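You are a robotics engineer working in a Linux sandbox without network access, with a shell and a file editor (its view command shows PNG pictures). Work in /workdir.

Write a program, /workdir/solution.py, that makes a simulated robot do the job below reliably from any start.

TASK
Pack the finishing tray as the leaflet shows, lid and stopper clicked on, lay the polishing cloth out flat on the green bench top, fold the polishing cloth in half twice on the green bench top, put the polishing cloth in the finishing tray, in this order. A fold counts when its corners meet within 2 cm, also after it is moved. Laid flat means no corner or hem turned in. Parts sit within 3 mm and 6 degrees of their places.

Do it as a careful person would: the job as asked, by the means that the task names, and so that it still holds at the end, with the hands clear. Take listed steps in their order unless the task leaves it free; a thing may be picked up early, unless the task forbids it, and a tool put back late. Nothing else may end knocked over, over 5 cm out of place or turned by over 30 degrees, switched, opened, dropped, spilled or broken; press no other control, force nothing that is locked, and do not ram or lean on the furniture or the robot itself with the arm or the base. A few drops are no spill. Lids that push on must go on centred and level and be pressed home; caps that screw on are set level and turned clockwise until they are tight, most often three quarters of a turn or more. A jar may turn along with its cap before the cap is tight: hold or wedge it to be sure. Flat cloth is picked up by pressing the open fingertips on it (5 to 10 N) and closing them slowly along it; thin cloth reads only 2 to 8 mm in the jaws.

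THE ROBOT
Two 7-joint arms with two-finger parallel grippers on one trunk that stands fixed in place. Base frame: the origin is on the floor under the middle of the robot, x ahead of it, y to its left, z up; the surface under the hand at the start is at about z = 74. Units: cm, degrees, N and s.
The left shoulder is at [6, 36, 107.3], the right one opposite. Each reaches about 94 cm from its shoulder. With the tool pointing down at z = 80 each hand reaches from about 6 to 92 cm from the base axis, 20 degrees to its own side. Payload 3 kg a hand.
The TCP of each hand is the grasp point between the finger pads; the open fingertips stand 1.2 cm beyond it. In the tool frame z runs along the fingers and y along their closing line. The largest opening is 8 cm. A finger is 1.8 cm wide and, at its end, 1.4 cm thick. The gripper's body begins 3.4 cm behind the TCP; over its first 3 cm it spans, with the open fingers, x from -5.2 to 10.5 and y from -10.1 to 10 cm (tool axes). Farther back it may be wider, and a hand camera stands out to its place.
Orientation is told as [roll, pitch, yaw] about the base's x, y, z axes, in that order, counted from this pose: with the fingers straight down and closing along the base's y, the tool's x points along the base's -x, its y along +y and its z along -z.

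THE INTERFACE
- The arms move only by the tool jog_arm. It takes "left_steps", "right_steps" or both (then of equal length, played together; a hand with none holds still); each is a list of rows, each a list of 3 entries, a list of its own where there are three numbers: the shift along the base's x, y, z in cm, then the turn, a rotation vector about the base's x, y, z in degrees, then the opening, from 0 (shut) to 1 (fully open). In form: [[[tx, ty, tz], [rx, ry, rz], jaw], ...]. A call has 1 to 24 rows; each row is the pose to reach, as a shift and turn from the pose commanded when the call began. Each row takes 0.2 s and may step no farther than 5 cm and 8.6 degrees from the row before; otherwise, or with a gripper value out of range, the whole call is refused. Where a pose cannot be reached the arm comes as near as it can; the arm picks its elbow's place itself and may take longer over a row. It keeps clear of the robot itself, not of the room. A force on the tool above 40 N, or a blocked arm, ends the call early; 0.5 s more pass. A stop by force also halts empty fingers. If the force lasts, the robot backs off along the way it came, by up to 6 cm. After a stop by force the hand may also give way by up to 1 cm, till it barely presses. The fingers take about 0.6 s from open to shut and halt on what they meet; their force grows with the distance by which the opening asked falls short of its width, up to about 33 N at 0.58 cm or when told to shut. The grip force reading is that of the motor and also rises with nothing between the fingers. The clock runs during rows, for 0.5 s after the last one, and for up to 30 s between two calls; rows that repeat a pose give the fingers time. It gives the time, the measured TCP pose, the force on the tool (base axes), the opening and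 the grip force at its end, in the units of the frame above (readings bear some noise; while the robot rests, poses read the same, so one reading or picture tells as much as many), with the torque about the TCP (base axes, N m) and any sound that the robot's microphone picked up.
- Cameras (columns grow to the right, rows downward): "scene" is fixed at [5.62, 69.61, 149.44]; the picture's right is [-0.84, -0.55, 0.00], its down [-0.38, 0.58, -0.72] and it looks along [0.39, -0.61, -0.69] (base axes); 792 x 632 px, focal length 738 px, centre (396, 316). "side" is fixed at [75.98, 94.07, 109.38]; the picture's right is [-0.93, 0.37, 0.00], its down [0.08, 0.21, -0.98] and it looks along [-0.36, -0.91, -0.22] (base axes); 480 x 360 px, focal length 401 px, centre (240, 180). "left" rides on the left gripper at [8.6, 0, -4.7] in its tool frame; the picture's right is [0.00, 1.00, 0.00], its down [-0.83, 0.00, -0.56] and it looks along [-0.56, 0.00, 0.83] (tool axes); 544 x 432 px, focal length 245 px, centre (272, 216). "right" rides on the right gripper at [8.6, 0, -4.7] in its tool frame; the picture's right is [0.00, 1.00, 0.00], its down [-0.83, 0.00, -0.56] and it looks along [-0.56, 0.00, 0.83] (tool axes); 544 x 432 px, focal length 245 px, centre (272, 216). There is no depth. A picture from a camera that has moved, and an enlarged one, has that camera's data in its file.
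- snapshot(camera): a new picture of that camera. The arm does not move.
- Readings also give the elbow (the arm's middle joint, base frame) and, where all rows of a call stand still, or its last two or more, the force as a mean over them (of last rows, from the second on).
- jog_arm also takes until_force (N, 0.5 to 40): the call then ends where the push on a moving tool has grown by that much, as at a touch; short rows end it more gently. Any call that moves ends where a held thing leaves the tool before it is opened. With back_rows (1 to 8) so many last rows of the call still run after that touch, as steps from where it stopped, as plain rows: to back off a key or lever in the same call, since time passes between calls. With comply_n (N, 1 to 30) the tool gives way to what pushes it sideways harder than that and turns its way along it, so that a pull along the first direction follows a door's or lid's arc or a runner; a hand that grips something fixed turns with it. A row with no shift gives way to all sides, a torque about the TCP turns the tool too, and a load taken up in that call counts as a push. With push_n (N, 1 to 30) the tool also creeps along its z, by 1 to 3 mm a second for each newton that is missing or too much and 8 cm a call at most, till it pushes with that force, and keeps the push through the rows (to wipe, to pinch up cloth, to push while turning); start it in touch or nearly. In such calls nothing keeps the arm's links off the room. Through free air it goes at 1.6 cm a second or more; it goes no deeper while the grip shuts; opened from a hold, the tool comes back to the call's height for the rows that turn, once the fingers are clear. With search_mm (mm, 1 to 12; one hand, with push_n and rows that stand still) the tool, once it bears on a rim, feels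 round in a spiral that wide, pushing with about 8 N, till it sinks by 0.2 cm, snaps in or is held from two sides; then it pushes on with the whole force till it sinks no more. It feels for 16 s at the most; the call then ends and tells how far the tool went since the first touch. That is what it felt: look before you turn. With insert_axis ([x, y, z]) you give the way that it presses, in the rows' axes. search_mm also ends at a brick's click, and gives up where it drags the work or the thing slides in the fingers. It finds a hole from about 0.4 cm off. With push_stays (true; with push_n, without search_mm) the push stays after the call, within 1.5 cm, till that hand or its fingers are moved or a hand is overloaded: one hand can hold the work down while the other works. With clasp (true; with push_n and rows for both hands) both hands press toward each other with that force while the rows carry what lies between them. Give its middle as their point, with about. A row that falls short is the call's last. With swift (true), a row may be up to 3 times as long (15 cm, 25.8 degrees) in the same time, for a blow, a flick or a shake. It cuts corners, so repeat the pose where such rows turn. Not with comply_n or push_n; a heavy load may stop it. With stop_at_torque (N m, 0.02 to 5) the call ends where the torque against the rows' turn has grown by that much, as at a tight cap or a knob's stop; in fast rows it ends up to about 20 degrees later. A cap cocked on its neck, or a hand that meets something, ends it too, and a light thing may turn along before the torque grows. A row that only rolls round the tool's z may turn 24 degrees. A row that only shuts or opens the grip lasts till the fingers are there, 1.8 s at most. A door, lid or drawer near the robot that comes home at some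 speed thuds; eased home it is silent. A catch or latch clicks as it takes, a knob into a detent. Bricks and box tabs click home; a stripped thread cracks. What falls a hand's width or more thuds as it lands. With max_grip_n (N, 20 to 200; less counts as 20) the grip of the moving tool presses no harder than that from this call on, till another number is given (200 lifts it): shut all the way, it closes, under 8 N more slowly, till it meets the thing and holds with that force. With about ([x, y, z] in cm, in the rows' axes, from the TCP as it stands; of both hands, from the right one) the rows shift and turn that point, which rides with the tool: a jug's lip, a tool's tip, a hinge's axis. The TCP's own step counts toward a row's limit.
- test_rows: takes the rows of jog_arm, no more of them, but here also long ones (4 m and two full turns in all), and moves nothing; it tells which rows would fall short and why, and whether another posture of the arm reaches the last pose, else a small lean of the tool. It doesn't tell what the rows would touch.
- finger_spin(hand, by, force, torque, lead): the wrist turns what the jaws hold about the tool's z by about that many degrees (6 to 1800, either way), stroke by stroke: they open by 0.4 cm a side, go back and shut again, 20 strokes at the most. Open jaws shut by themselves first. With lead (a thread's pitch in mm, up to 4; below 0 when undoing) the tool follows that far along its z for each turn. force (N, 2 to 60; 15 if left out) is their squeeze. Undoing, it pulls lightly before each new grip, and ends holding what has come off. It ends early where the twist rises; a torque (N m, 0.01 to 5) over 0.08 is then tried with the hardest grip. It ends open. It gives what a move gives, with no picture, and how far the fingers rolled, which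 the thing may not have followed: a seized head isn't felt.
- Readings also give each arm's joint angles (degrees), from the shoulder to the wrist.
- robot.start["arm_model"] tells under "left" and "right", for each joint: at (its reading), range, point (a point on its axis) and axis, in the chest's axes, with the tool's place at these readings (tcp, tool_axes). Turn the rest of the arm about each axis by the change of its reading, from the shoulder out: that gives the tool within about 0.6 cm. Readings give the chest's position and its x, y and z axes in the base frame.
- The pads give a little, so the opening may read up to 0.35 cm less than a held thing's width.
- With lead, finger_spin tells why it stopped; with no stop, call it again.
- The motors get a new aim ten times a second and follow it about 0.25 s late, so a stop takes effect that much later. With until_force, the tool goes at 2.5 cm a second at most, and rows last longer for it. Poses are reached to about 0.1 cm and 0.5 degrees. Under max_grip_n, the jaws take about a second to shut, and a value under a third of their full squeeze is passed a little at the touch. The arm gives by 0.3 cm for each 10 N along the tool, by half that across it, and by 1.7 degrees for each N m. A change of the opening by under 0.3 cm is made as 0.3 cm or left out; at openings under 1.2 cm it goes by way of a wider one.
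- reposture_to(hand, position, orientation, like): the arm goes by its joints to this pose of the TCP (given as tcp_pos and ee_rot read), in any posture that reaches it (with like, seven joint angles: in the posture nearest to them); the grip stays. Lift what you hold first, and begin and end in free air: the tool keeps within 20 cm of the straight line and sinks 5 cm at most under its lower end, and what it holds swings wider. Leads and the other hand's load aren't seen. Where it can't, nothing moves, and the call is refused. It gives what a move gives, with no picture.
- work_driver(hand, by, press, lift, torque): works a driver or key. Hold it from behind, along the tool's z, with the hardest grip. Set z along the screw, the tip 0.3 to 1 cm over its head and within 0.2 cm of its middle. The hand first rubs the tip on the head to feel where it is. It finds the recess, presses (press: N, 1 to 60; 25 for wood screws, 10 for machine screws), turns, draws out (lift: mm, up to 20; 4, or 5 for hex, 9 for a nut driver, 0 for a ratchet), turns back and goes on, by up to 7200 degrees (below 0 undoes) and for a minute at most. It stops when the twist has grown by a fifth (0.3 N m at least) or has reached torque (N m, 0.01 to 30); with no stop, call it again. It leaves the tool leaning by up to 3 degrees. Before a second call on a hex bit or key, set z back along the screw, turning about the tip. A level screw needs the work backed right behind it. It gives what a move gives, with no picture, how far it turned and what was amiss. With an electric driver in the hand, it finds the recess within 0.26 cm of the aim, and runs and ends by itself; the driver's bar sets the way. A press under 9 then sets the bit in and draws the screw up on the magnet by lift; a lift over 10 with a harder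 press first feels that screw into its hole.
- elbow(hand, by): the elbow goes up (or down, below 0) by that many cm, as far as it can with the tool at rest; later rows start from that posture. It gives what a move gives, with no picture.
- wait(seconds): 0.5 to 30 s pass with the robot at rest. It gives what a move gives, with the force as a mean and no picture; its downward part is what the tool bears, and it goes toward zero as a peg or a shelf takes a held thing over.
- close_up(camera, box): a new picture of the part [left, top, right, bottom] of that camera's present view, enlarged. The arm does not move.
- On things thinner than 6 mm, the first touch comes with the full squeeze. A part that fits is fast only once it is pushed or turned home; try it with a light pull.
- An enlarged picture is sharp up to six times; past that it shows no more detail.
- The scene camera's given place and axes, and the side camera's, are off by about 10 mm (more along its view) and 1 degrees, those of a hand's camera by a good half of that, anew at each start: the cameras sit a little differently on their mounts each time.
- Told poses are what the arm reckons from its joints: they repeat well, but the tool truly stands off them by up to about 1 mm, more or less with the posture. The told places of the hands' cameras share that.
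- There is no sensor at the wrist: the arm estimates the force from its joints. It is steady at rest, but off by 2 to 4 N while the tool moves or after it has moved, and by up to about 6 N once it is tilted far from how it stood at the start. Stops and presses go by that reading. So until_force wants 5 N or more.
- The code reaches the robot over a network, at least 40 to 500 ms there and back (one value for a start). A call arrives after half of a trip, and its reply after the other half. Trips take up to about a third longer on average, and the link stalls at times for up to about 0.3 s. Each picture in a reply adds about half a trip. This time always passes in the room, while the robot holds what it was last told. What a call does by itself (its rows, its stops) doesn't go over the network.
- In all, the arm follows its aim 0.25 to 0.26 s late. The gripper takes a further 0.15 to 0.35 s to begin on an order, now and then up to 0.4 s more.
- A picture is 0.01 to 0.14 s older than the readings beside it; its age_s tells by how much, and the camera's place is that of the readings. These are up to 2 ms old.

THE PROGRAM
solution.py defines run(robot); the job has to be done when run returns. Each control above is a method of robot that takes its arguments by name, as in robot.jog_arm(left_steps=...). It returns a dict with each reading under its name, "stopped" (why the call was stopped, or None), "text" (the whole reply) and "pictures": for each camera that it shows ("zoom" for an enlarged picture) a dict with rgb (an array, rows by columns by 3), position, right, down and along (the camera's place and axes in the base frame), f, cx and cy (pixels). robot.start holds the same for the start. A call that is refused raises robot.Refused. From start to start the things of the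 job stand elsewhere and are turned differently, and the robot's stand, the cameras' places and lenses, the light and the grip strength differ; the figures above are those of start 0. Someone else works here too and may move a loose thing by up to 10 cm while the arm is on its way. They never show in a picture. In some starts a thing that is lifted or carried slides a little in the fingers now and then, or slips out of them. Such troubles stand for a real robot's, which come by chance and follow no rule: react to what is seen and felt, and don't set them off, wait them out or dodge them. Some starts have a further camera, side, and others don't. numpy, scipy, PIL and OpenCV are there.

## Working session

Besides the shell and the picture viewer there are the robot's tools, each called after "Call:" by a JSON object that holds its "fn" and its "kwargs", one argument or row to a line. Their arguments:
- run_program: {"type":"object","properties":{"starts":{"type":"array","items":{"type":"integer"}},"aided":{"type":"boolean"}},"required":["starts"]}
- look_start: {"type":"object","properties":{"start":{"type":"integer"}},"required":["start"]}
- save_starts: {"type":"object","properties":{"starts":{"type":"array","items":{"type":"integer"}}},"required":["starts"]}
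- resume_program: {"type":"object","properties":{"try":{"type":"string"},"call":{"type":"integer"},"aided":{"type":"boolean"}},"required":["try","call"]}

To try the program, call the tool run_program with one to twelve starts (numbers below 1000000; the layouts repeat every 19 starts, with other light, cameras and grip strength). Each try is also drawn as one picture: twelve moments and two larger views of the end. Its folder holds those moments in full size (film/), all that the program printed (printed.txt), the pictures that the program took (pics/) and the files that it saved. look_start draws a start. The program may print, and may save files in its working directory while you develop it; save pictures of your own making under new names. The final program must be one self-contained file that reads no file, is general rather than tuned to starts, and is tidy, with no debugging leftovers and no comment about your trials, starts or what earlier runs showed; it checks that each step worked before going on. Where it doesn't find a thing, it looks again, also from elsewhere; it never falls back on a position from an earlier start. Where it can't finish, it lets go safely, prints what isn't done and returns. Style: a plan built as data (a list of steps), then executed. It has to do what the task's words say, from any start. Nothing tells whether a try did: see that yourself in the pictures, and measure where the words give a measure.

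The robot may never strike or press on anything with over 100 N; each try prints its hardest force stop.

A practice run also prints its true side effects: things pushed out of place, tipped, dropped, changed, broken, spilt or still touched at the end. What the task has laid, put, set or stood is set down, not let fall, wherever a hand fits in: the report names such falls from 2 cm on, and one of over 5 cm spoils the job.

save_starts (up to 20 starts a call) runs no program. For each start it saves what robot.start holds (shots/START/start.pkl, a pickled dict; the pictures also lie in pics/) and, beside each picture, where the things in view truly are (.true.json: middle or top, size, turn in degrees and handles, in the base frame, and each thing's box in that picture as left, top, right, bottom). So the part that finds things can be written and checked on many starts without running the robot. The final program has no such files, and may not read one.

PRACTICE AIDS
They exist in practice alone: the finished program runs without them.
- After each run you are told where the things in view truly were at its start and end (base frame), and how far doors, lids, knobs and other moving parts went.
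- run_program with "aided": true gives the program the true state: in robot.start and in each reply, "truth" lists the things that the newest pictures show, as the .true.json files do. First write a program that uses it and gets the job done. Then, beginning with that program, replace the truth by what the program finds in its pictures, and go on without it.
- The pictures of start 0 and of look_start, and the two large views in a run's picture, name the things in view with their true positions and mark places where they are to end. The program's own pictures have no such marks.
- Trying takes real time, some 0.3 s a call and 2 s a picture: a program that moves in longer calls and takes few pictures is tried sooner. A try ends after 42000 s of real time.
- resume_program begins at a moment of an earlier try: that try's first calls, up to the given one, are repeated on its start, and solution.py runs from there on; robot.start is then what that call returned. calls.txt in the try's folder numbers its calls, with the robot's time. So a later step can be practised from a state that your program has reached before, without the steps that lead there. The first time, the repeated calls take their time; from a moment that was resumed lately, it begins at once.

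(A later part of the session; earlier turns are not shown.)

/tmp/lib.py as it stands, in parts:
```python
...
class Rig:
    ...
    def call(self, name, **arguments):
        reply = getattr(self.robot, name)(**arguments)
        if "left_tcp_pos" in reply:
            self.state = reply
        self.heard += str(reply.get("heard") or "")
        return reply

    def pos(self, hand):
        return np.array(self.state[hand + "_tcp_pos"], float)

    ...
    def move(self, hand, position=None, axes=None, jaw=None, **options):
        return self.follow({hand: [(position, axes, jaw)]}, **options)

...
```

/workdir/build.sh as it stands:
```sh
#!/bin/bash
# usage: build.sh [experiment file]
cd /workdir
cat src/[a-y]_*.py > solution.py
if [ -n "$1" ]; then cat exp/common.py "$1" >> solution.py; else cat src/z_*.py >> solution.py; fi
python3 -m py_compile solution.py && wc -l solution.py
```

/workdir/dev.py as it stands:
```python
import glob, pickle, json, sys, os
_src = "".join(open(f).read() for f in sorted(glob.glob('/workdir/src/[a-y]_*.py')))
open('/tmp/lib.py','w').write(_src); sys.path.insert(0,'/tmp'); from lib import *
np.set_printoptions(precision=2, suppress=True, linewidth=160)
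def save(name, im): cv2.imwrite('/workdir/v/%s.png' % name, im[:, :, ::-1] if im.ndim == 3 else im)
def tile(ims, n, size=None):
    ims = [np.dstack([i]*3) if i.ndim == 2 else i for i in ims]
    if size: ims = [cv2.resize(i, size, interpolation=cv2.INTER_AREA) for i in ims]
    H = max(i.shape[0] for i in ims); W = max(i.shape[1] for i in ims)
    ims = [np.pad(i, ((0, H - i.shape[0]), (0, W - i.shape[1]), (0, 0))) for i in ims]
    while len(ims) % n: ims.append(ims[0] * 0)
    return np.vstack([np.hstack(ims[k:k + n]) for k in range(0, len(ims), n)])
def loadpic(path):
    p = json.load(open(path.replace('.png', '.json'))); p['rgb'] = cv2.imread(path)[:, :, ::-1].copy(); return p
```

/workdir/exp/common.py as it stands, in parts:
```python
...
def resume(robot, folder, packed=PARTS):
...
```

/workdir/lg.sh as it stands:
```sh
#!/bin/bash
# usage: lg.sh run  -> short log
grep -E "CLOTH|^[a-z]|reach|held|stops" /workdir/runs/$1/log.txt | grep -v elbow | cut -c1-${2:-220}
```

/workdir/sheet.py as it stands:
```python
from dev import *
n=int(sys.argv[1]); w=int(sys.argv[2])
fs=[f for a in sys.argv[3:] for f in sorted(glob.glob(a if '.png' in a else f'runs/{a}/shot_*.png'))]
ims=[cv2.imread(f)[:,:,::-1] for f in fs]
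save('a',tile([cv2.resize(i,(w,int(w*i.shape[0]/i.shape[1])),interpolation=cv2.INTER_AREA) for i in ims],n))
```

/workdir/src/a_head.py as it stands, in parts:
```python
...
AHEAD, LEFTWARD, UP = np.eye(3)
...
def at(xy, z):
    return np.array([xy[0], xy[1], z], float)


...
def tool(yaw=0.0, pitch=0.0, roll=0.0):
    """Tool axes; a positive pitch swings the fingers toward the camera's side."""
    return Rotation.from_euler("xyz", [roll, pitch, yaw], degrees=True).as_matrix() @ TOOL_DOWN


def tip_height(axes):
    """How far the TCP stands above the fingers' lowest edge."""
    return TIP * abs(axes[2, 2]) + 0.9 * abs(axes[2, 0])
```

```bash
cd /workdir; for s in 0 7 3 14; do echo == $s; grep -E "^(match|sighted|TROUBLE|wax|teak|bottle|cork)" runs/041_start$s/log.txt | cut -c1-150; done; ./lg.sh 041_start0 | grep -E "CLOTH|poses" | cut -c1-230; python3 sheet.py 6 330 041_start0 041_start7 041_start3
```

```text
== 0
match wax tin 0.85
wax tin short -0.04 
sighted wax tin [0.06 0.09 0.  ] 0.4 0.95 {'centre': [58.2, -35.4, 77.2], 'yaw': 171.0, 'tilt': 0, 'foot_top_z': [75.2, 79.2]}
match wax tin lid 0.85
wax tin lid short -0.02 
wax tin lid pressed -0.02 snap
sighted wax tin lid [ 0.02 -0.1   0.  ] 0.36 0.95 {'centre': [58.2, -35.9, 79.0], 'yaw': 153.0, 'tilt': 0, 'foot_top_z': [78.3, 79.6]}
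match teak oil bottle 0.68
teak oil bottle short -0.03 
sighted teak oil bottle [ 0.01 -0.02  0.  ] 0.38 0.86 {'centre': [58.1, -43.6, 79.3], 'yaw': 132.0, 'tilt': 0, 'foot_top_z': [75.2, 83.4]}
match bottle stopper 0.61
bottle stopper short 0.12 
bottle stopper pressed 0.0 snap
sighted bottle stopper [ 0.13 -0.02  0.  ] 0.42 0.92 {'centre': [58.2, -43.6, 83.4], 'yaw': -1.0, 'tilt': 0, 'foot_top_z': [82.2, 84.6]}
match cork rubbing block 0.74
cork rubbing block short 0.0 
sighted cork rubbing block [0.13 0.01 0.  ] 0.34 0.98 {'centre': [58.0, -51.0, 77.0], 'yaw': 89.0, 'tilt': 0, 'foot_top_z': [75.2, 78.8]}
== 7
match wax tin 0.89
wax tin short -0.02 
sighted wax tin [ 0.   -0.05  0.  ] 0.41 0.96 {'centre': [48.1, -35.6, 77.2], 'yaw': -66.0, 'tilt': 0, 'foot_top_z': [75.2, 79.2]}
match wax tin lid 0.85
wax tin lid short 0.11 
wax tin lid pressed -0.0 snap
sighted wax tin lid [ 0.07 -0.09  0.  ] 0.37 0.96 {'centre': [48.2, -35.6, 79.0], 'yaw': 7.0, 'tilt': 0, 'foot_top_z': [78.3, 79.6]}
match teak oil bottle 0.73
teak oil bottle short -0.03 
sighted teak oil bottle [ 0.04 -0.11  0.  ] 0.4 0.85 {'centre': [48.1, -43.4, 79.3], 'yaw': -70.0, 'tilt': 0, 'foot_top_z': [75.2, 83.4]}
match bottle stopper 0.73
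bottle stopper short 0.13 
bottle stopper pressed 0.02 snap
sighted bottle stopper [ 0.06 -0.11  0.  ] 0.45 0.95 {'centre': [48.1, -43.5, 83.4], 'yaw': -5.0, 'tilt': 0, 'foot_top_z': [82.2, 84.6]}
match cork rubbing block 0.82
cork rubbing block short -0.05 
sighted cork rubbing block [ 0.08 -0.04  0.  ] 0.37 1.0 {'centre': [48.1, -50.8, 77.0], 'yaw': -90.0, 'tilt': 0, 'foot_top_z': [75.2, 78.8]}
== 3
match wax tin 0.8
wax tin short 0.01 
sighted wax tin [0.03 0.02 0.  ] 0.46 0.96 {'centre': [63.1, -30.4, 77.2], 'yaw': 130.0, 'tilt': 0, 'foot_top_z': [75.2, 79.2]}
match wax tin lid 0.65
wax tin lid short 0.15 
wax tin lid pressed -0.02 snap
sighted wax tin lid [0.21 0.07 0.  ] 0.38 0.98 {'centre': [63.3, -30.4, 79.0], 'yaw': -55.0, 'tilt': 0, 'foot_top_z': [78.3, 79.6]}
match teak oil bottle 0.56
teak oil bottle short 0.05 
sighted teak oil bottle [-0.06 -0.04  0.  ] 0.4 0.86 {'centre': [63.1, -38.3, 79.3], 'yaw': 24.0, 'tilt': 0, 'foot_top_z': [75.2, 83.4]}
match bottle stopper 0.71
bottle stopper short 0.1 
bottle stopper pressed 0.03 snap
sighted bottle stopper [-0.04 -0.03  0.  ] 0.5 0.95 {'centre': [63.1, -38.3, 83.4], 'yaw': -23.0, 'tilt': 0, 'foot_top_z': [82.2, 84.6]}
TROUBLE the cork rubbing block left the fingers
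sighted cork rubbing block [-0.03  0.19  0.  ] 0.39 1.0 {'centre': [59.3, -19.3, 75.8], 'yaw': -99.0, 'tilt': 0, 'foot_top_z': [74.0, 77.6]}
sighted cork rubbing block [0.01 0.19 0.  ] 0.4 1.0 {'centre': [59.3, -19.3, 75.8], 'yaw': -99.0, 'tilt': 0, 'foot_top_z': [74.0, 77.6]}
== 14
match wax tin 0.82
wax tin short -0.01 
sighted wax tin [0.02 0.02 0.  ] 0.4 0.96 {'centre': [68.1, -35.4, 77.2], 'yaw': 28.0, 'tilt': 0, 'foot_top_z': [75.2, 79.2]}
match wax tin lid 0.8
wax tin lid short 0.11 
wax tin lid pressed -0.02 snap
sighted wax tin lid [ 0.14 -0.02  0.  ] 0.36 0.95 {'centre': [68.3, -35.5, 79.0], 'yaw': -130.0, 'tilt': 0, 'foot_top_z': [78.3, 79.6]}
match teak oil bottle 0.66
teak oil bottle short 0.0 
sighted teak oil bottle [ 0.02 -0.03  0.  ] 0.4 0.87 {'centre': [68.1, -43.3, 79.3], 'yaw': -149.0, 'tilt': 0, 'foot_top_z': [75.2, 83.4]}
TROUBLE no hand fits round the bottle stopper
sighted bottle stopper [-0.64  0.07  0.  ] 0.22 0.04 {'centre': [55.2, 11.1, 75.2], 'yaw': -32.0, 'tilt': 180, 'foot_top_z': [74.0, 76.4]}
TROUBLE no hand fits round the bottle stopper
sighted bottle stopper [-0.62  0.06  0.  ] 0.23 0.04 {'centre': [55.2, 11.1, 75.2], 'yaw': -32.0, 'tilt': 180, 'foot_top_z': [74.0, 76.4]}
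TROUBLE no hand fits round the bottle stopper
sighted bottle stopper [-0.61  0.09  0.  ] 0.23 0.04 {'centre': [55.2, 11.1, 75.2], 'yaw': -32.0, 'tilt': 180, 'foot_top_z': [74.0, 76.4]}
TROUBLE no hand fits round the bottle stopper
CLOTH #182 look1  A276 sides [14.3 13.9 17.5 15.7] 64.9,27.5,0.2 57.7,20.6,0.1 79.7,15.6,0.1 72.0,25.3,0.1 | pairs 7.4 10.0 top 6.2 open 0.27
poses [('left', array([76.6, 21.4, 75.3]), 22, array([ 0.,  0., -1.]))]
CLOTH #189 pinched [0.2] 64.7,27.9,0.2 57.7,20.6,0.1 79.9,15.5,0.1 73.6,23.9,0.2 | pairs 9.8 10.1 top 6.1 open 0.28
CLOTH #200 look2 trail A303 sides [12.6 27.7  7.3 25.2] 48.5,9.0,1.8 44.4,13.2,0.0 51.9,14.3,1.8 51.6,36.4,0.1 | pairs 6.1 6.3 top 3.6 open 0.29
poses [('left', array([48.6, 34.2, 75.3]), 10, array([ 0.,  0., -1.]))]
CLOTH #207 pinched [0.24] 48.8,9.6,2.1 44.5,13.3,0.0 52.1,14.9,1.9 50.0,36.6,0.1 | pairs 6.0 6.2 top 5.3 open 0.28
CLOTH #218 look3 trail A448 sides [17.8 25.9 10.3 29.8] 37.8,16.7,0.1 43.5,1.5,1.0 45.2,15.8,0.1 50.2,30.8,1.1 | pairs 7.5 14.4 top 3.9 open 0.42
poses [('left', array([41.7, 19.3, 75.3]), -34, array([ 0.,  0., -1.]))]
CLOTH #225 pinched [0.2] 37.1,14.9,0.1 42.8,2.7,1.1 44.8,14.6,0.1 48.6,29.8,1.3 | pairs 7.7 12.1 top 4.7 open 0.40
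CLOTH #236 look4 trail A290 sides [15.5 12.2 18.5 17.6] 42.5,20.7,0.1 38.7,20.5,0.0 49.7,7.3,0.1 48.8,14.2,0.2 | pairs 3.8 7.0 top 4.5 open 0.28
poses [('left', array([50.9, 11.6, 75.3]), -39, array([ 0.,  0., -1.]))]
CLOTH #243 pinched [0.2] 41.8,20.6,0.3 38.7,20.5,0.0 52.4,9.3,1.8 47.4,13.1,0.1 | pairs 3.1 6.5 top 4.5 open 0.26
CLOTH #254 look5 trail A340 sides [15.1 25.2 20.6 19.3] 47.6,-0.9,0.4 49.1,15.3,0.1 44.6,30.2,0.4 39.6,17.5,0.1 | pairs 9.8 13.7 top 4.6 open 0.33
poses [('left', array([43.4, 15.1, 75.3]), 13, array([ 0.,  0., -1.]))]
CLOTH #261 pinched [0.0] 47.3,-0.6,0.5 49.2,15.6,0.1 44.6,30.1,0.4 39.8,19.2,0.1 | pairs 10.1 11.9 top 4.2 open 0.33
CLOTH #269 look6 trail A338 sides [15.1 25.  19.  20.3] 47.3,-0.6,0.5 49.2,15.6,0.1 44.6,30.1,0.4 39.8,19.2,0.1 | pairs 10.1 11.9 top 4.2 open 0.33
poses [('left', array([43.3, 16.4, 75.3]), 10, array([ 0.,  0., -1.]))]
CLOTH #276 pinched [0.0] 45.8,0.3,0.5 49.1,16.1,0.1 44.9,30.7,0.4 40.1,20.9,0.1 | pairs 10.2 10.9 top 4.2 open 0.33
CLOTH #284 look7 trail A335 sides [15.3 24.8  7.9 32.6] 45.8,0.3,0.5 49.1,16.1,0.1 44.9,30.7,0.4 40.1,20.9,0.1 | pairs 10.2 10.9 top 4.2 open 0.33
poses [('left', array([43.2, 17.7, 75.3]), 29, array([ 0.,  0., -1.]))]
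CLOTH #291 pinched [0.2] 44.3,1.4,0.5 48.9,16.7,0.1 44.8,31.3,1.0 39.8,23.1,0.1 | pairs 9.6 11.1 top 5.2 open 0.33
CLOTH #302 look8 trail A414 sides [19.5 26.8 26.2 10.6] 52.8,20.4,0.3 36.6,5.7,1.0 45.4,9.5,0.1 47.9,24.8,0.7 | pairs 6.6 9.6 top 4.1 open 0.39
poses [('left', array([38.8,  9.3, 75.5]), -29, array([ 0.23, -0.13, -0.97])), ('right', array([52.1, 13.5, 75.5]), 151, array([-0.23,  0.13, -0.97]))]
CLOTH #310 pinched [0.16, 0.2] 52.8,20.2,0.1 38.6,7.4,0.9 45.1,9.1,0.1 48.0,24.7,0.7 | pairs 6.6 6.8 top 4.2 open 0.35
CLOTH #315 hang gap 14.4 54.8,18.2,0.1 38.6,11.2,7.9 54.4,-2.9,1.6 49.6,21.9,0.5 | pairs 6.4 17.0 top 12.9 open 0.31
CLOTH #328 look9 toward A625 sides [20.1 20.  26.3 28.7] 54.1,12.9,0.1 26.2,7.7,-5.0 38.3,-17.2,0.1 50.9,-5.9,0.4 | pairs 16.9 19.1 top 3.6 open 0.59
poses [('left', array([50. , 11. , 75.3]), -85, array([ 0.,  0., -1.])), ('right', array([28.7,  6.1, 75.3]), 5, array([ 0.,  0., -1.]))]
CLOTH #335 pinched [0.2, 0.2] 50.3,13.2,1.5 24.2,6.0,-0.5 37.5,-16.8,0.1 51.0,-5.0,0.4 | pairs 17.9 18.2 top 4.6 open 0.53
CLOTH #338 hang gap 21.4 43.5,11.5,40.6 44.2,-15.3,38.5 45.0,-16.3,14.9 51.0,14.8,16.4 | pairs 23.6 25.5 top 43.5 open 0.11
CLOTH #351 look10 toward A925 sides [25.9 32.6 32.1 29.9] 27.1,14.0,0.0 29.9,-13.4,0.3 55.1,-20.3,0.1 59.5,12.5,0.8 | pairs 26.1 27.5 top 2.2 open 0.84
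poses [('left', array([31.7, 12.5, 75.3]), -70, array([ 0.,  0., -1.])), ('right', array([55.3, 11.5, 75.3]), 88, array([ 0.,  0., -1.]))]
CLOTH #358 pinched [0.2, 0.16] 28.3,12.2,2.3 29.9,-13.4,0.3 55.5,-19.9,0.2 57.7,11.1,0.4 | pairs 25.7 26.4 top 4.2 open 0.79
CLOTH #361 hang gap 22.7 45.2,13.9,39.3 44.7,12.0,16.5 43.5,-14.3,13.5 46.7,-13.8,40.1 | pairs 22.9 26.5 top 43.4 open 0.16
CLOTH #377 look11 away A1053 sides [32.1 31.1 31.7 31. ] 63.5,17.2,0.8 32.6,16.7,1.2 29.3,-15.0,0.1 62.2,-13.9,0.2 | pairs 30.9 31.1 top 1.5 open 0.95
```

View /workdir/v/a.png

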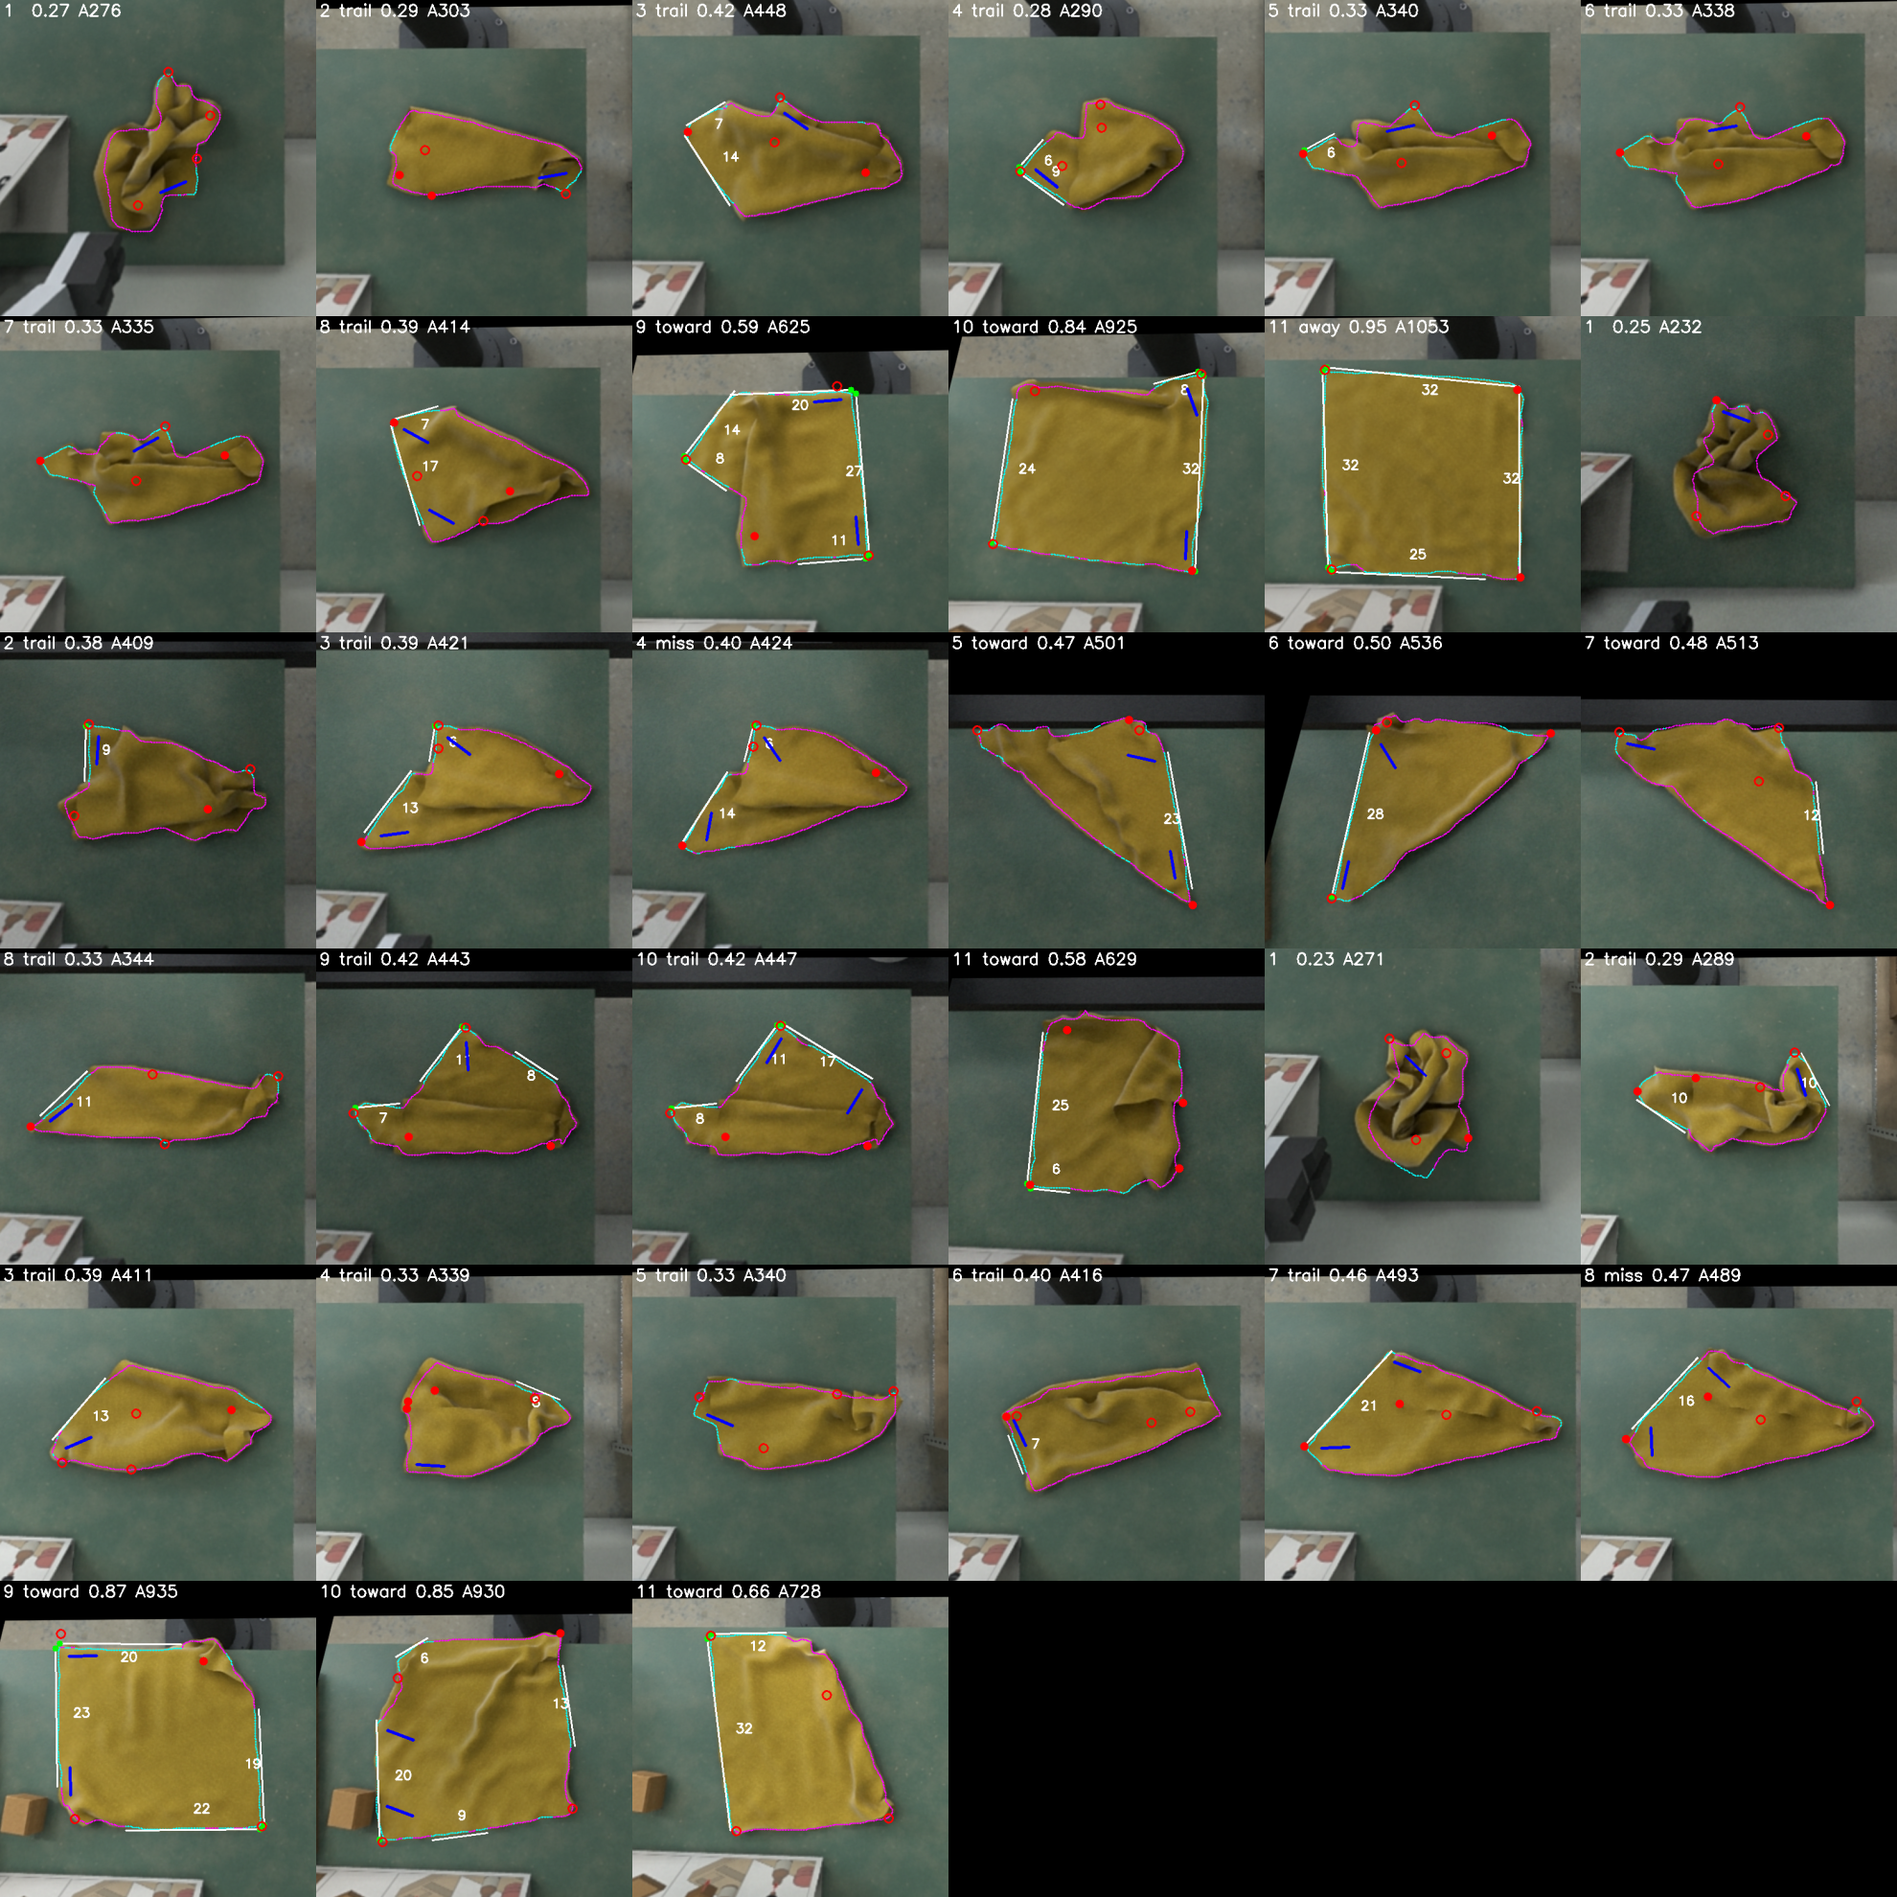

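```bash
cd /workdir && grep -n -B1 -A1 "limit" runs/041_start7/log.txt | cut -c1-290; grep -h "pinched" runs/041_start*/log.txt | cut -c1-32 | tr '\n' ' '; for s in 7 3; do grep -E "hang gap" runs/041_start$s/log.txt | cut -c1-200; done
```

```text
172-#194  t=345 (4s) l [32.74, 8.75, 75.4] [0, 0, -93] w4.18 F[0.7, 1.0, 0.9] e-2 stopped in row 8 (left hand): TOUCH was asked; the commanded pose now lies  
173:#195  t=347 (4s) l [32.72, 8.78, 75.4] [0, 0, -93] w4.72 F[0.8, 0.3, 0.7] e-2 stopped in row 5 (left hand): the force on the tool passed its limit at 59  
174-#196  t=355 (21s) l [32.76, 8.74, 75.38] [0, 0, -93] w0.21 F[-0.8, 2.6, 12.2] e-2  
--
189-#213  t=393 (6s) r [47.93, 4.46, 75.41] [0, 0, 8] w4.20 F[-1.8, 0.7, 2.0] e16 stopped in row 8 (right hand): TOUCH was asked; the commanded pose now lies 
190:#214  t=395 (7s) l [33.49, 15.0, 75.37] [0, 0, -37] w3.38 F[-2.1, 0.7, 8.1] e-1 r [47.98, 4.44, 75.43] [0, 0, 8] w3.44 F[-0.7, -0.1, 0.9] e16 stopped in row 6 (left hand): the force on the tool passed its limit at 52  
191:#215  t=397 (6s) l [33.53, 14.93, 75.37] [0, 0, -37] w3.13 F[-4.1, 3.4, 9.8] e-1 r [48.01, 4.51, 75.41] [0, 0, 8] w3.04 F[-1.4, -0.7, 1.0] e16 stopped in row 5 (left hand): the force on the tool passed its limit at 54  
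192:#216  t=399 (6s) l [33.61, 14.87, 75.45] [0, 0, -37] w2.73 F[-0.2, 0.6, 0.3] e-1 r [48.05, 4.56, 75.41] [0, 0, 8] w2.65 F[-1.5, -1.7, 1.2] e15 stopped in row 5 (left hand): the force on the tool passed its limit at 67  
193-#217  t=401 (3s) l [33.62, 14.88, 78.3] [0, 0, -37] w0.00 F[-1.0, 1.5, -1.0] e-1 r [48.11, 4.56, 78.33] [0, 0, 8] w0.00 F[-0.8, -1.5, -0.4] e15  
--
204-#230  t=423 (6s) r [46.65, 3.8, 75.57] [0, -15, 80] w4.20 F[-1.5, -1.8, -0.4] e21 stopped in row 8 (right hand): TOUCH was asked; the commanded pose now lies 
205:#231  t=425 (8s) l [33.96, 14.09, 75.42] [0, 0, -55] w4.01 F[1.5, 0.6, 1.0] e-3 r [46.71, 3.85, 75.59] [0, -15, 80] w3.99 F[-2.2, -0.4, 0.8] e21 stopped in row 5 (left hand): the force on the tool passed its limit at 55  
206-#232  t=433 (28s) l [33.94, 14.09, 75.41] [1, 0, -55] w0.21 F[1.4, 1.4, 1.2] e-3 r [46.79, 4.03, 75.55] [0, -15, 79] w0.25 F[-1.7, 0.5, 7.9] e21  
--
303-#339  t=690 (3s) l [28.61, 18.69, 75.52] [0, 15, -86] w4.20 F[1.3, 0.8, 4.4] e-0 stopped in row 8 (left hand): TOUCH was asked; the commanded pose now lies  
304:#340  t=692 (2s) l [28.61, 18.67, 75.56] [0, 15, -86] w4.20 F[-1.4, 0.6, 0.8] e-0 stopped in row 3 (left hand): the force on the tool passed its limit at 89  
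305:#341  t=693 (3s) l [28.61, 18.61, 75.55] [0, 15, -86] w4.20 F[0.3, -1.1, -0.8] e-0 stopped in row 4 (left hand): the force on the tool passed its limit at 63  
306:#342  t=694 (2s) l [28.61, 18.52, 75.63] [0, 15, -86] w4.20 F[1.6, -0.6, -0.1] e-0 stopped in row 3 (left hand): the force on the tool passed its limit at 64  
307-#343  t=696 (2s) l [28.59, 18.55, 78.54] [0, 15, -86] w0.00 F[-0.9, 1.1, -0.3] e0  
CLOTH #189 pinched [0.2] 64.7,27 CLOTH #207 pinched [0.24] 48.8,9 CLOTH #225 pinched [0.2] 37.1,14 CLOTH #243 pinched [0.2] 41.8,20 CLOTH #261 pinched [0.0] 47.3,-0 CLOTH #276 pinched [0.0] 45.8,0. CLOTH #291 pinched [0.2] 44.3,1. CLOTH #310 pinched [0.16, 0.2] 5 CLOTH #335 pinched [0.2, 0.2] 50 CLOTH #358 pinched [0.2, 0.16] 2 CLOTH #190 pinched [0.26] 69.2,2 CLOTH #208 pinched [0.18] 49.3,3 CLOTH #226 pinched [0.28] 50.0,1 CLOTH #244 pinched [0.19] 47.0,2 CLOTH #262 pinched [0.16] 49.1,1 CLOTH #281 pinched [0.21] 50.2,3 CLOTH #299 pinched [0.18, 0.0] 5 CLOTH #314 pinched [0.18, 0.19]  CLOTH #339 pinched [0.16, 0.19]  CLOTH #365 pinched [0.18, 0.18]  CLOTH #179 pinched [0.25] 52.1,2 CLOTH #198 pinched [0.21] 42.3,2 CLOTH #218 pinched [0.0, 0.0] 49 CLOTH #234 pinched [0.21, 0.25]  CLOTH #259 pinched [0.21, 0.21]  CLOTH #282 pinched [0.23, 0.15]  CLOTH #305 pinched [0.21] 16.3,- CLOTH #324 pinched [0.25] 34.3,3 CLOTH #344 pinched [0.0] 38.0,0. CLOTH #359 pinched [0.17, 0.21]  CLOTH #238 hang gap 21.4 33.9,-12.9,38.4 35.5,11.3,38.8 37.8,16.0,15.8 35.4,8.9,45.0 | pairs 6.6 22.8 top 45.0 open 0.16
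CLOTH #262 hang gap 18.3 35.0,-15.4,13.3 33.5,-10.6,39.9 33.9,10.3,35.9 35.7,-14.0,43.7 | pairs 5.6 21.3 top 43.7 open 0.15
CLOTH #285 hang gap 20.6 34.3,-12.8,40.8 37.7,12.4,35.7 39.2,22.5,17.6 35.5,12.7,39.4 | pairs 4.3 20.8 top 43.2 open 0.20
CLOTH #362 hang gap 16.1 38.1,-12.5,15.6 35.8,-7.6,38.7 36.4,13.8,30.7 38.6,8.2,10.1 | pairs 21.4 21.5 top 43.0 open 0.12
CLOTH #318 hang gap 24.3 49.4,-12.8,44.6 50.7,9.7,43.3 56.1,13.4,12.5 53.8,-14.3,15.8 | pairs 22.6 28.0 top 44.6 open 0.13
CLOTH #343 hang gap 21.0 49.7,12.6,43.8 51.2,12.3,15.9 57.2,-12.7,14.2 52.7,-13.8,38.1 | pairs 24.3 25.8 top 43.8 open 0.15
CLOTH #368 hang gap 12.8 49.5,14.3,13.0 52.5,-7.5,15.6 50.0,-11.3,42.3 46.8,9.1,32.1 | pairs 20.0 22.2 top 43.0 open 0.16
```

```bash
cd /workdir && cat > exp/g2.py <<'E'
def run(robot):
    rig, site, pk = resume(robot, "041_start7")
    h = "left"
    def show(tag, r): print(tag, r[h + "_tcp_pos"], r[h + "_ee_rot"], "w", r[h + "_grip_width"], "F", r[h + "_wrist_force"], r.get(h + "_mean force"), "J", r[h + "_joint angles"], (r["stopped"] or "")[:18], (r["stopped"] or "")[56:75])
    def still(n, **k): return rig.call("jog_arm", left_steps=[[[0, 0, 0], [0, 0, 0], rig.jaw[h]]] * n, **k)
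    def retouch(xy=None, axes=None):
        rig.move(h, rig.pos(h) + UP * 2, step=1)
        if xy is not None: rig.move(h, at(xy, rig.pos(h)[2]), axes)
        rig.move(h, rig.pos(h) - UP * 3, step=0.25, until_force=6.0)
    show("start", rig.state)
    show("push8", still(8, push_n=8))
    retouch(); show("push5", still(8, push_n=5))
    retouch(); rig.move(h, rig.pos(h) - UP * 0.2); show("pos0.2", still(8))
    rig.move(h, rig.pos(h) + UP * 3); show("elbow", rig.call("elbow", hand=h, by=-6))
    retouch(); show("push8 e", still(8, push_n=8))
    retouch((28.6, 18.7), tool(-86, 0)); show("push8 p0", still(8, push_n=8))
    retouch((24, 30), tool(-86, 15)); show("bare p15", still(8, push_n=8))
    retouch((24, 2), tool(-86, 15)); show("bare2 p15", still(8, push_n=8))
    retouch((24, 2), tool(-86, 0)); show("bare2 p0", still(8, push_n=8))
    rig.move(h, rig.pos(h) + UP * 3)
E
./build.sh exp/g2.py
```

```text
1933 solution.py
```

Call:
{"fn": "resume_program", "kwargs": {
  "try": "041_start7",
  "call": 339,
  "aided": true
}}

```text
start 7: the program ran to its end; ended at 746 s after 31 calls; force stops 11, the hardest at 75 N; side effects: none; picture: runs/042_start7/film.png
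truly, at the start (base frame, cm): wax tin middle [29.3, -3.5, 76.0], turned -31.0 degrees; teak oil bottle middle [46.2, 30.6, 78.1], turned -26.0 degrees; cork rubbing block middle [35.7, 16.3, 75.8], turned -70.0 degrees; wax tin lid middle [26.8, 17.4, 74.6], turned 5.0 degrees; bottle stopper middle [38.8, -3.5, 75.2], turned 30.0 degrees; polishing cloth middle [60.0, 20.0, 75.9], its own corners [[54.3, 25.5, 74.1], [48.6, 17.0, 74.4], [67.7, 13.7, 74.1], [64.4, 28.4, 74.1]], 25% lying open; green bench top top [48.5, -10.0, 74.0], turned -90.0 degrees; finishing tray top [33.5, -43.0, 74.6], turned -90.0 degrees; leaflet middle [66.1, -18.1, 87.3], turned -93.0 degrees; finishing tray middle [37.0, -43.0, 75.4], turned -90.0 degrees
truly, at the end (base frame, cm): wax tin middle [48.2, -35.6, 77.2], turned -66.0 degrees; teak oil bottle middle [48.1, -43.5, 79.3], turned -70.0 degrees; cork rubbing block middle [48.1, -50.8, 77.0], turned -90.0 degrees; wax tin lid middle [48.2, -35.6, 79.0], turned 7.0 degrees; bottle stopper middle [48.1, -43.5, 83.4], turned -5.0 degrees; polishing cloth middle [38.7, 19.4, 74.6], its own corners [[38.0, 0.0, 74.1], [23.6, 18.3, 74.1], [43.4, 32.5, 76.2], [41.9, 9.1, 75.8]], 42% lying open; green bench top top [48.5, -10.0, 74.0], turned -90.0 degrees; finishing tray top [33.5, -43.0, 74.6], turned -90.0 degrees; finishing tray middle [37.0, -43.1, 75.4], turned -90.0 degrees; double groove rail middle [39.0, -75.5, 75.1], turned 0.0 degrees; single groove rail middle [32.0, -75.5, 75.1], turned 0.0 degrees
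start [28.6, 18.71, 75.55] [-0.2, 15.0, -86.3] w 4.2 F [0.4, 1.1, 0.1] [0.53, 1.1, 1.17] J [54.8, 14.8, -17.1, 164.8, -31.2, 13.1, -17.4]  
push8 [28.61, 18.65, 75.59] [-0.1, 14.8, -86.3] w 4.2 F [2.2, -0.3, 0.5] [-0.79, 2.03, 7.43] J [54.7, 14.7, -17.1, 164.8, -31.2, 12.9, -17.4] stopped in row 3 ( ed its limit at 60 
push5 [28.62, 18.58, 75.62] [-0.2, 14.8, -86.4] w 4.2 F [-1.7, -0.5, 1.2] [0.51, 1.22, 5.19] J [54.3, 14.6, -16.6, 164.7, -31.3, 13.1, -17.3] stopped in row 8 ( ed its limit at 54 
pos0.2 [28.6, 18.54, 75.55] [-0.2, 14.8, -86.4] w 4.2 F [-0.6, -0.4, 1.0] [-0.71, -0.31, 1.65] J [53.9, 14.8, -16.3, 164.6, -31.6, 13.1, -17.0]  
elbow [28.57, 18.55, 78.54] [-0.2, 14.8, -86.4] w 4.2 F [-1.1, -0.4, -1.9] None J [129.6, 32.9, -66.4, 163.5, 56.5, 29.5, -79.0]  
push8 e [28.54, 18.92, 75.94] [-0.1, 14.8, -86.4] w 4.2 F [-0.4, 0.2, 1.0] [0.17, 0.45, -0.1] J [119.3, 34.7, -54.7, 161.4, 63.2, 25.7, -83.6]  
push8 p0 [29.39, 18.08, 75.45] [-0.1, 0.1, -86.0] w 4.2 F [-1.4, 2.2, -0.5] [-1.66, 0.68, 8.63] J [104.5, 28.2, -45.1, 159.8, 91.1, 19.7, -114.3] stopped in row 4 ( ed its limit at 75 
bare p15 [30.63, 25.98, 75.5] [0.0, 14.8, -86.0] w 4.2 F [-3.7, 0.6, 21.7] [-1.52, -0.35, 8.59] J [103.4, 32.9, -48.7, 164.2, 69.4, 18.1, -99.7]  
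bare2 p15 [23.96, 1.97, 75.43] [0.0, 14.8, -86.0] w 4.2 F [-1.5, 0.1, 9.1] [-1.63, 0.49, 8.24] J [128.5, 41.2, -53.1, 143.3, 52.7, 38.9, -56.9]  
bare2 p0 [24.01, 1.95, 75.24] [0.0, 0.0, -85.8] w 4.2 F [-3.4, 1.8, 8.8] [-3.16, 1.69, 7.86] J [120.8, 33.7, -43.9, 147.8, 74.9, 23.5, -77.2]
```

```bash
cd /workdir && cat runs/042_start7/log.txt | cut -c1-190 | head -24; for d in runs/0[0-4]*; do n=$(grep -c "passed its limit" $d/log.txt 2>/dev/null); p=$(grep -c "pinched" $d/log.txt 2>/dev/null); if [ "${p:-0}" != 0 ]; then echo $d pinches $p stops $n $(grep -o "limit at [0-9]*" $d/log.txt | cut -c10- | tr '\n' ' '); fi; done
```

```text
#2  t=693 (3s) l [28.61, 18.65, 75.59] [0, 15, -86] w4.20 F[2.2, -0.3, 0.5] e-0 stopped in row 3 (left hand): the force on the tool passed its limit at 60  
#3  t=694 (2s) l [28.63, 18.66, 77.52] [0, 15, -86] w4.20 F[-0.5, 1.0, 0.4] e0  
#4  t=696 (3s) l [28.6, 18.64, 75.53] [0, 15, -86] w4.20 F[0.9, 0.2, 7.9] e-0 stopped in row 10 (left hand): TOUCH was asked; the commanded pose now lies 
#5  t=699 (5s) l [28.62, 18.58, 75.62] [0, 15, -86] w4.20 F[-1.7, -0.5, 1.2] e-0 stopped in row 8 (left hand): the force on the tool passed its limit at 54  
#6  t=700 (2s) l [28.62, 18.69, 77.49] [0, 15, -86] w4.20 F[-0.5, 0.1, 0.1] e0  
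#7  t=702 (3s) l [28.59, 18.58, 75.54] [0, 15, -86] w4.20 F[-1.1, -0.3, 0.2] e-0 stopped in row 10 (left hand): TOUCH was asked; the commanded pose now lies 
#8  t=704 (3s) l [28.62, 18.51, 75.59] [0, 15, -86] w4.20 F[0.3, 0.0, 1.0] e-0 stopped in row 1 (left hand): the force on the tool passed its limit at 59  
#9  t=706 (5s) l [28.6, 18.54, 75.55] [0, 15, -86] w4.20 F[-0.6, -0.4, 1.0] e-0  
#10  t=707 (2s) l [28.57, 18.56, 78.54] [0, 15, -86] w4.20 F[-1.1, 0.9, -0.3] e0  
#11 elbow t=710 (1s) l [28.57, 18.55, 78.54] [0, 15, -86] w4.20 F[-1.1, -0.4, -1.9] e-19  
#12  t=711 (1s) l [28.55, 18.54, 80.54] [0, 15, -86] w4.20 F[-0.2, 0.4, -1.4] e-19  
#13  t=714 (2s) l [28.6, 18.49, 77.55] [0, 15, -86] w4.20 F[0.0, 0.7, 1.8] e-19  
#14  t=716 (2s) l [28.54, 18.92, 75.94] [0, 15, -86] w4.20 F[-0.4, 0.2, 1.0] e-19  
#15  t=717 (1s) l [28.58, 19.0, 77.91] [0, 15, -86] w4.20 F[0.9, 1.0, -0.2] e-19  
#16  t=718 (1s) l [29.36, 18.03, 77.97] [0, 0, -86] w4.20 F[-1.7, 0.6, -0.6] e-13  
#17  t=721 (4s) l [29.38, 18.07, 75.4] [0, 0, -86] w4.20 F[-0.5, 1.1, 0.0] e-16 stopped in row 12 (left hand): TOUCH was asked; the commanded pose now lies 
#18  t=723 (3s) l [29.39, 18.08, 75.45] [0, 0, -86] w4.20 F[-1.4, 2.2, -0.5] e-16 stopped in row 4 (left hand): the force on the tool passed its limit at 75  
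#19  t=724 (3s) l [29.47, 18.07, 77.36] [0, 0, -86] w4.20 F[0.4, 1.2, 0.1] e-14  
#20  t=726 (1s) l [30.64, 25.89, 77.34] [0, 15, -86] w4.20 F[0.6, 0.7, -0.5] e-19  
#21  t=728 (3s) l [30.64, 25.89, 75.54] [0, 15, -86] w4.20 F[-1.3, 1.7, 0.6] e-19 stopped in row 9 (left hand): TOUCH was asked; the commanded pose now lies  
#22  t=731 (5s) l [30.63, 25.98, 75.5] [0, 15, -86] w4.20 F[-3.7, 0.6, 21.7] e-19  
#23  t=732 (2s) l [30.79, 25.87, 77.29] [0, 15, -86] w4.20 F[-0.8, 0.5, -0.3] e-18  
#24  t=734 (1s) l [23.99, 1.95, 77.3] [0, 15, -86] w4.20 F[-1.6, 0.3, 0.9] e-19  
#25  t=736 (1s) l [23.96, 1.97, 75.44] [0, 15, -86] w4.20 F[-1.3, 0.5, 0.4] e-19 stopped in row 10 (left hand): the force on the tool passed its limit at 40 
runs/038_start16 pinches 9 stops 3 65 5 56
runs/038_start7 pinches 9 stops 4 40 78 56 64
runs/041_start0 pinches 10 stops 0
runs/041_start3 pinches 10 stops 0
runs/041_start7 pinches 10 stops 8 59 52 54 67 55 89 63 64
```

```bash
cd /workdir && cat > exp/g2.py <<'E'
def run(robot):
    rig, site, pk = resume(robot, "041_start7")
    h = "left"
    for xy, axes in (((28.6, 18.7), tool(-86, 15)), ((29.5, 19.5), tool(-86, 0)), ((31, 20), tool(-40, 0))):
        rig.move(h, rig.pos(h) + UP * 2, step=1)
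        rig.move(h, at(xy, 76.2), axes); rig.move(h, at(xy, 74.4 + tip_height(axes)), axes, step=0.3)
        out = []
        for k in range(10):
            r = rig.call("jog_arm", left_steps=[[[0, 0, -0.07], [0, 0, 0], rig.jaw[h]]] * 5)
            out.append("%.2f:%.0f/%.0f%s" % (r[h + "_tcp_pos"][2] - 74 - tip_height(axes), r[h + "_mean force"][2], r[h + "_wrist_force"][2], " STOP" + r["stopped"][71:75] if r["stopped"] else ""))
            if r["stopped"] or r[h + "_mean force"][2] > 14: break
        print(xy, " ".join(out))
    rig.move(h, rig.pos(h) + UP * 3)
    print(r["text"][-700:])
E
./build.sh exp/g2.py
```

```text
1927 solution.py
```

Call:
{"fn": "resume_program", "kwargs": {
  "try": "041_start7",
  "call": 339,
  "aided": false
}}

```text
start 7: the program ran to its end; ended at 729 s after 26 calls; force stops 3, the hardest at 61 N; side effects: none; picture: runs/043_start7/film.png
truly, at the start (base frame, cm): wax tin middle [29.3, -3.5, 76.0], turned -31.0 degrees; teak oil bottle middle [46.2, 30.6, 78.1], turned -26.0 degrees; cork rubbing block middle [35.7, 16.3, 75.8], turned -70.0 degrees; wax tin lid middle [26.8, 17.4, 74.6], turned 5.0 degrees; bottle stopper middle [38.8, -3.5, 75.2], turned 30.0 degrees; polishing cloth middle [60.0, 20.0, 75.9], its own corners [[54.3, 25.5, 74.1], [48.6, 17.0, 74.4], [67.7, 13.7, 74.1], [64.4, 28.4, 74.1]], 25% lying open; green bench top top [48.5, -10.0, 74.0], turned -90.0 degrees; finishing tray top [33.5, -43.0, 74.6], turned -90.0 degrees; leaflet middle [66.1, -18.1, 87.3], turned -93.0 degrees; finishing tray middle [37.0, -43.0, 75.4], turned -90.0 degrees
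truly, at the end (base frame, cm): wax tin middle [48.2, -35.6, 77.2], turned -66.0 degrees; teak oil bottle middle [48.1, -43.5, 79.3], turned -70.0 degrees; cork rubbing block middle [48.1, -50.8, 77.0], turned -90.0 degrees; wax tin lid middle [48.2, -35.6, 79.0], turned 7.0 degrees; bottle stopper middle [48.1, -43.5, 83.4], turned -5.0 degrees; polishing cloth middle [38.7, 19.4, 74.6], its own corners [[38.0, 0.0, 74.1], [23.5, 18.0, 74.1], [43.4, 32.5, 76.1], [41.9, 9.1, 75.8]], 42% lying open; green bench top top [48.5, -10.0, 74.0], turned -90.0 degrees; finishing tray top [33.5, -43.0, 74.6], turned -90.0 degrees; finishing tray middle [37.0, -43.1, 75.4], turned -90.0 degrees; double groove rail middle [39.0, -75.5, 75.1], turned 0.0 degrees; single groove rail middle [32.0, -75.5, 75.1], turned 0.0 degrees
(28.6, 18.7) 0.37:0/0 0.26:0/0 0.25:0/0 0.17:2/2 0.13:4/14 0.27:13/3 STOP 53 
(29.5, 19.5) 0.27:2/2 0.27:2/2 0.18:1/1 0.15:3/2 0.17:8/-0 STOP 50 
(31, 20) 0.37:1/1 0.24:1/1 0.17:1/2 0.22:4/1 STOP 61 
ht_tcp_pos: [37.89, -58.03, 116.02]
right_ee_rot: [0.2, 0.0, 0.2]
right_wrist_force: [-0.5, 1.7, 1.1]
right_mean force: [-0.53, 1.13, 1.17]
right_torque: [-0.26, -0.22, 0.16]
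right_grip_width: 8.0
right_grasp_force: 0.0
right_joint angles: [10.7, -39.6, -35.5, 134.9, -22.0, 80.0, -14.2]
right_elbow: [-7.81, -43.5, 135.91]
left joints allow a turn about the tool's z of: [260.0, -190.0]
chest position: [-0.01, -0.01, 107.3]
chest axes: [[1.0, 0.0, 0.0001], [0.0, 1.0, -0.0001], [-0.0001, 0.0001, 1.0]]
stops so far: 8, the hardest at 67 N
stopped in row 5 (left hand): the force on the tool passed its limit at 61 N (the readings are from after the stop); the commanded pose is now the measured one
```

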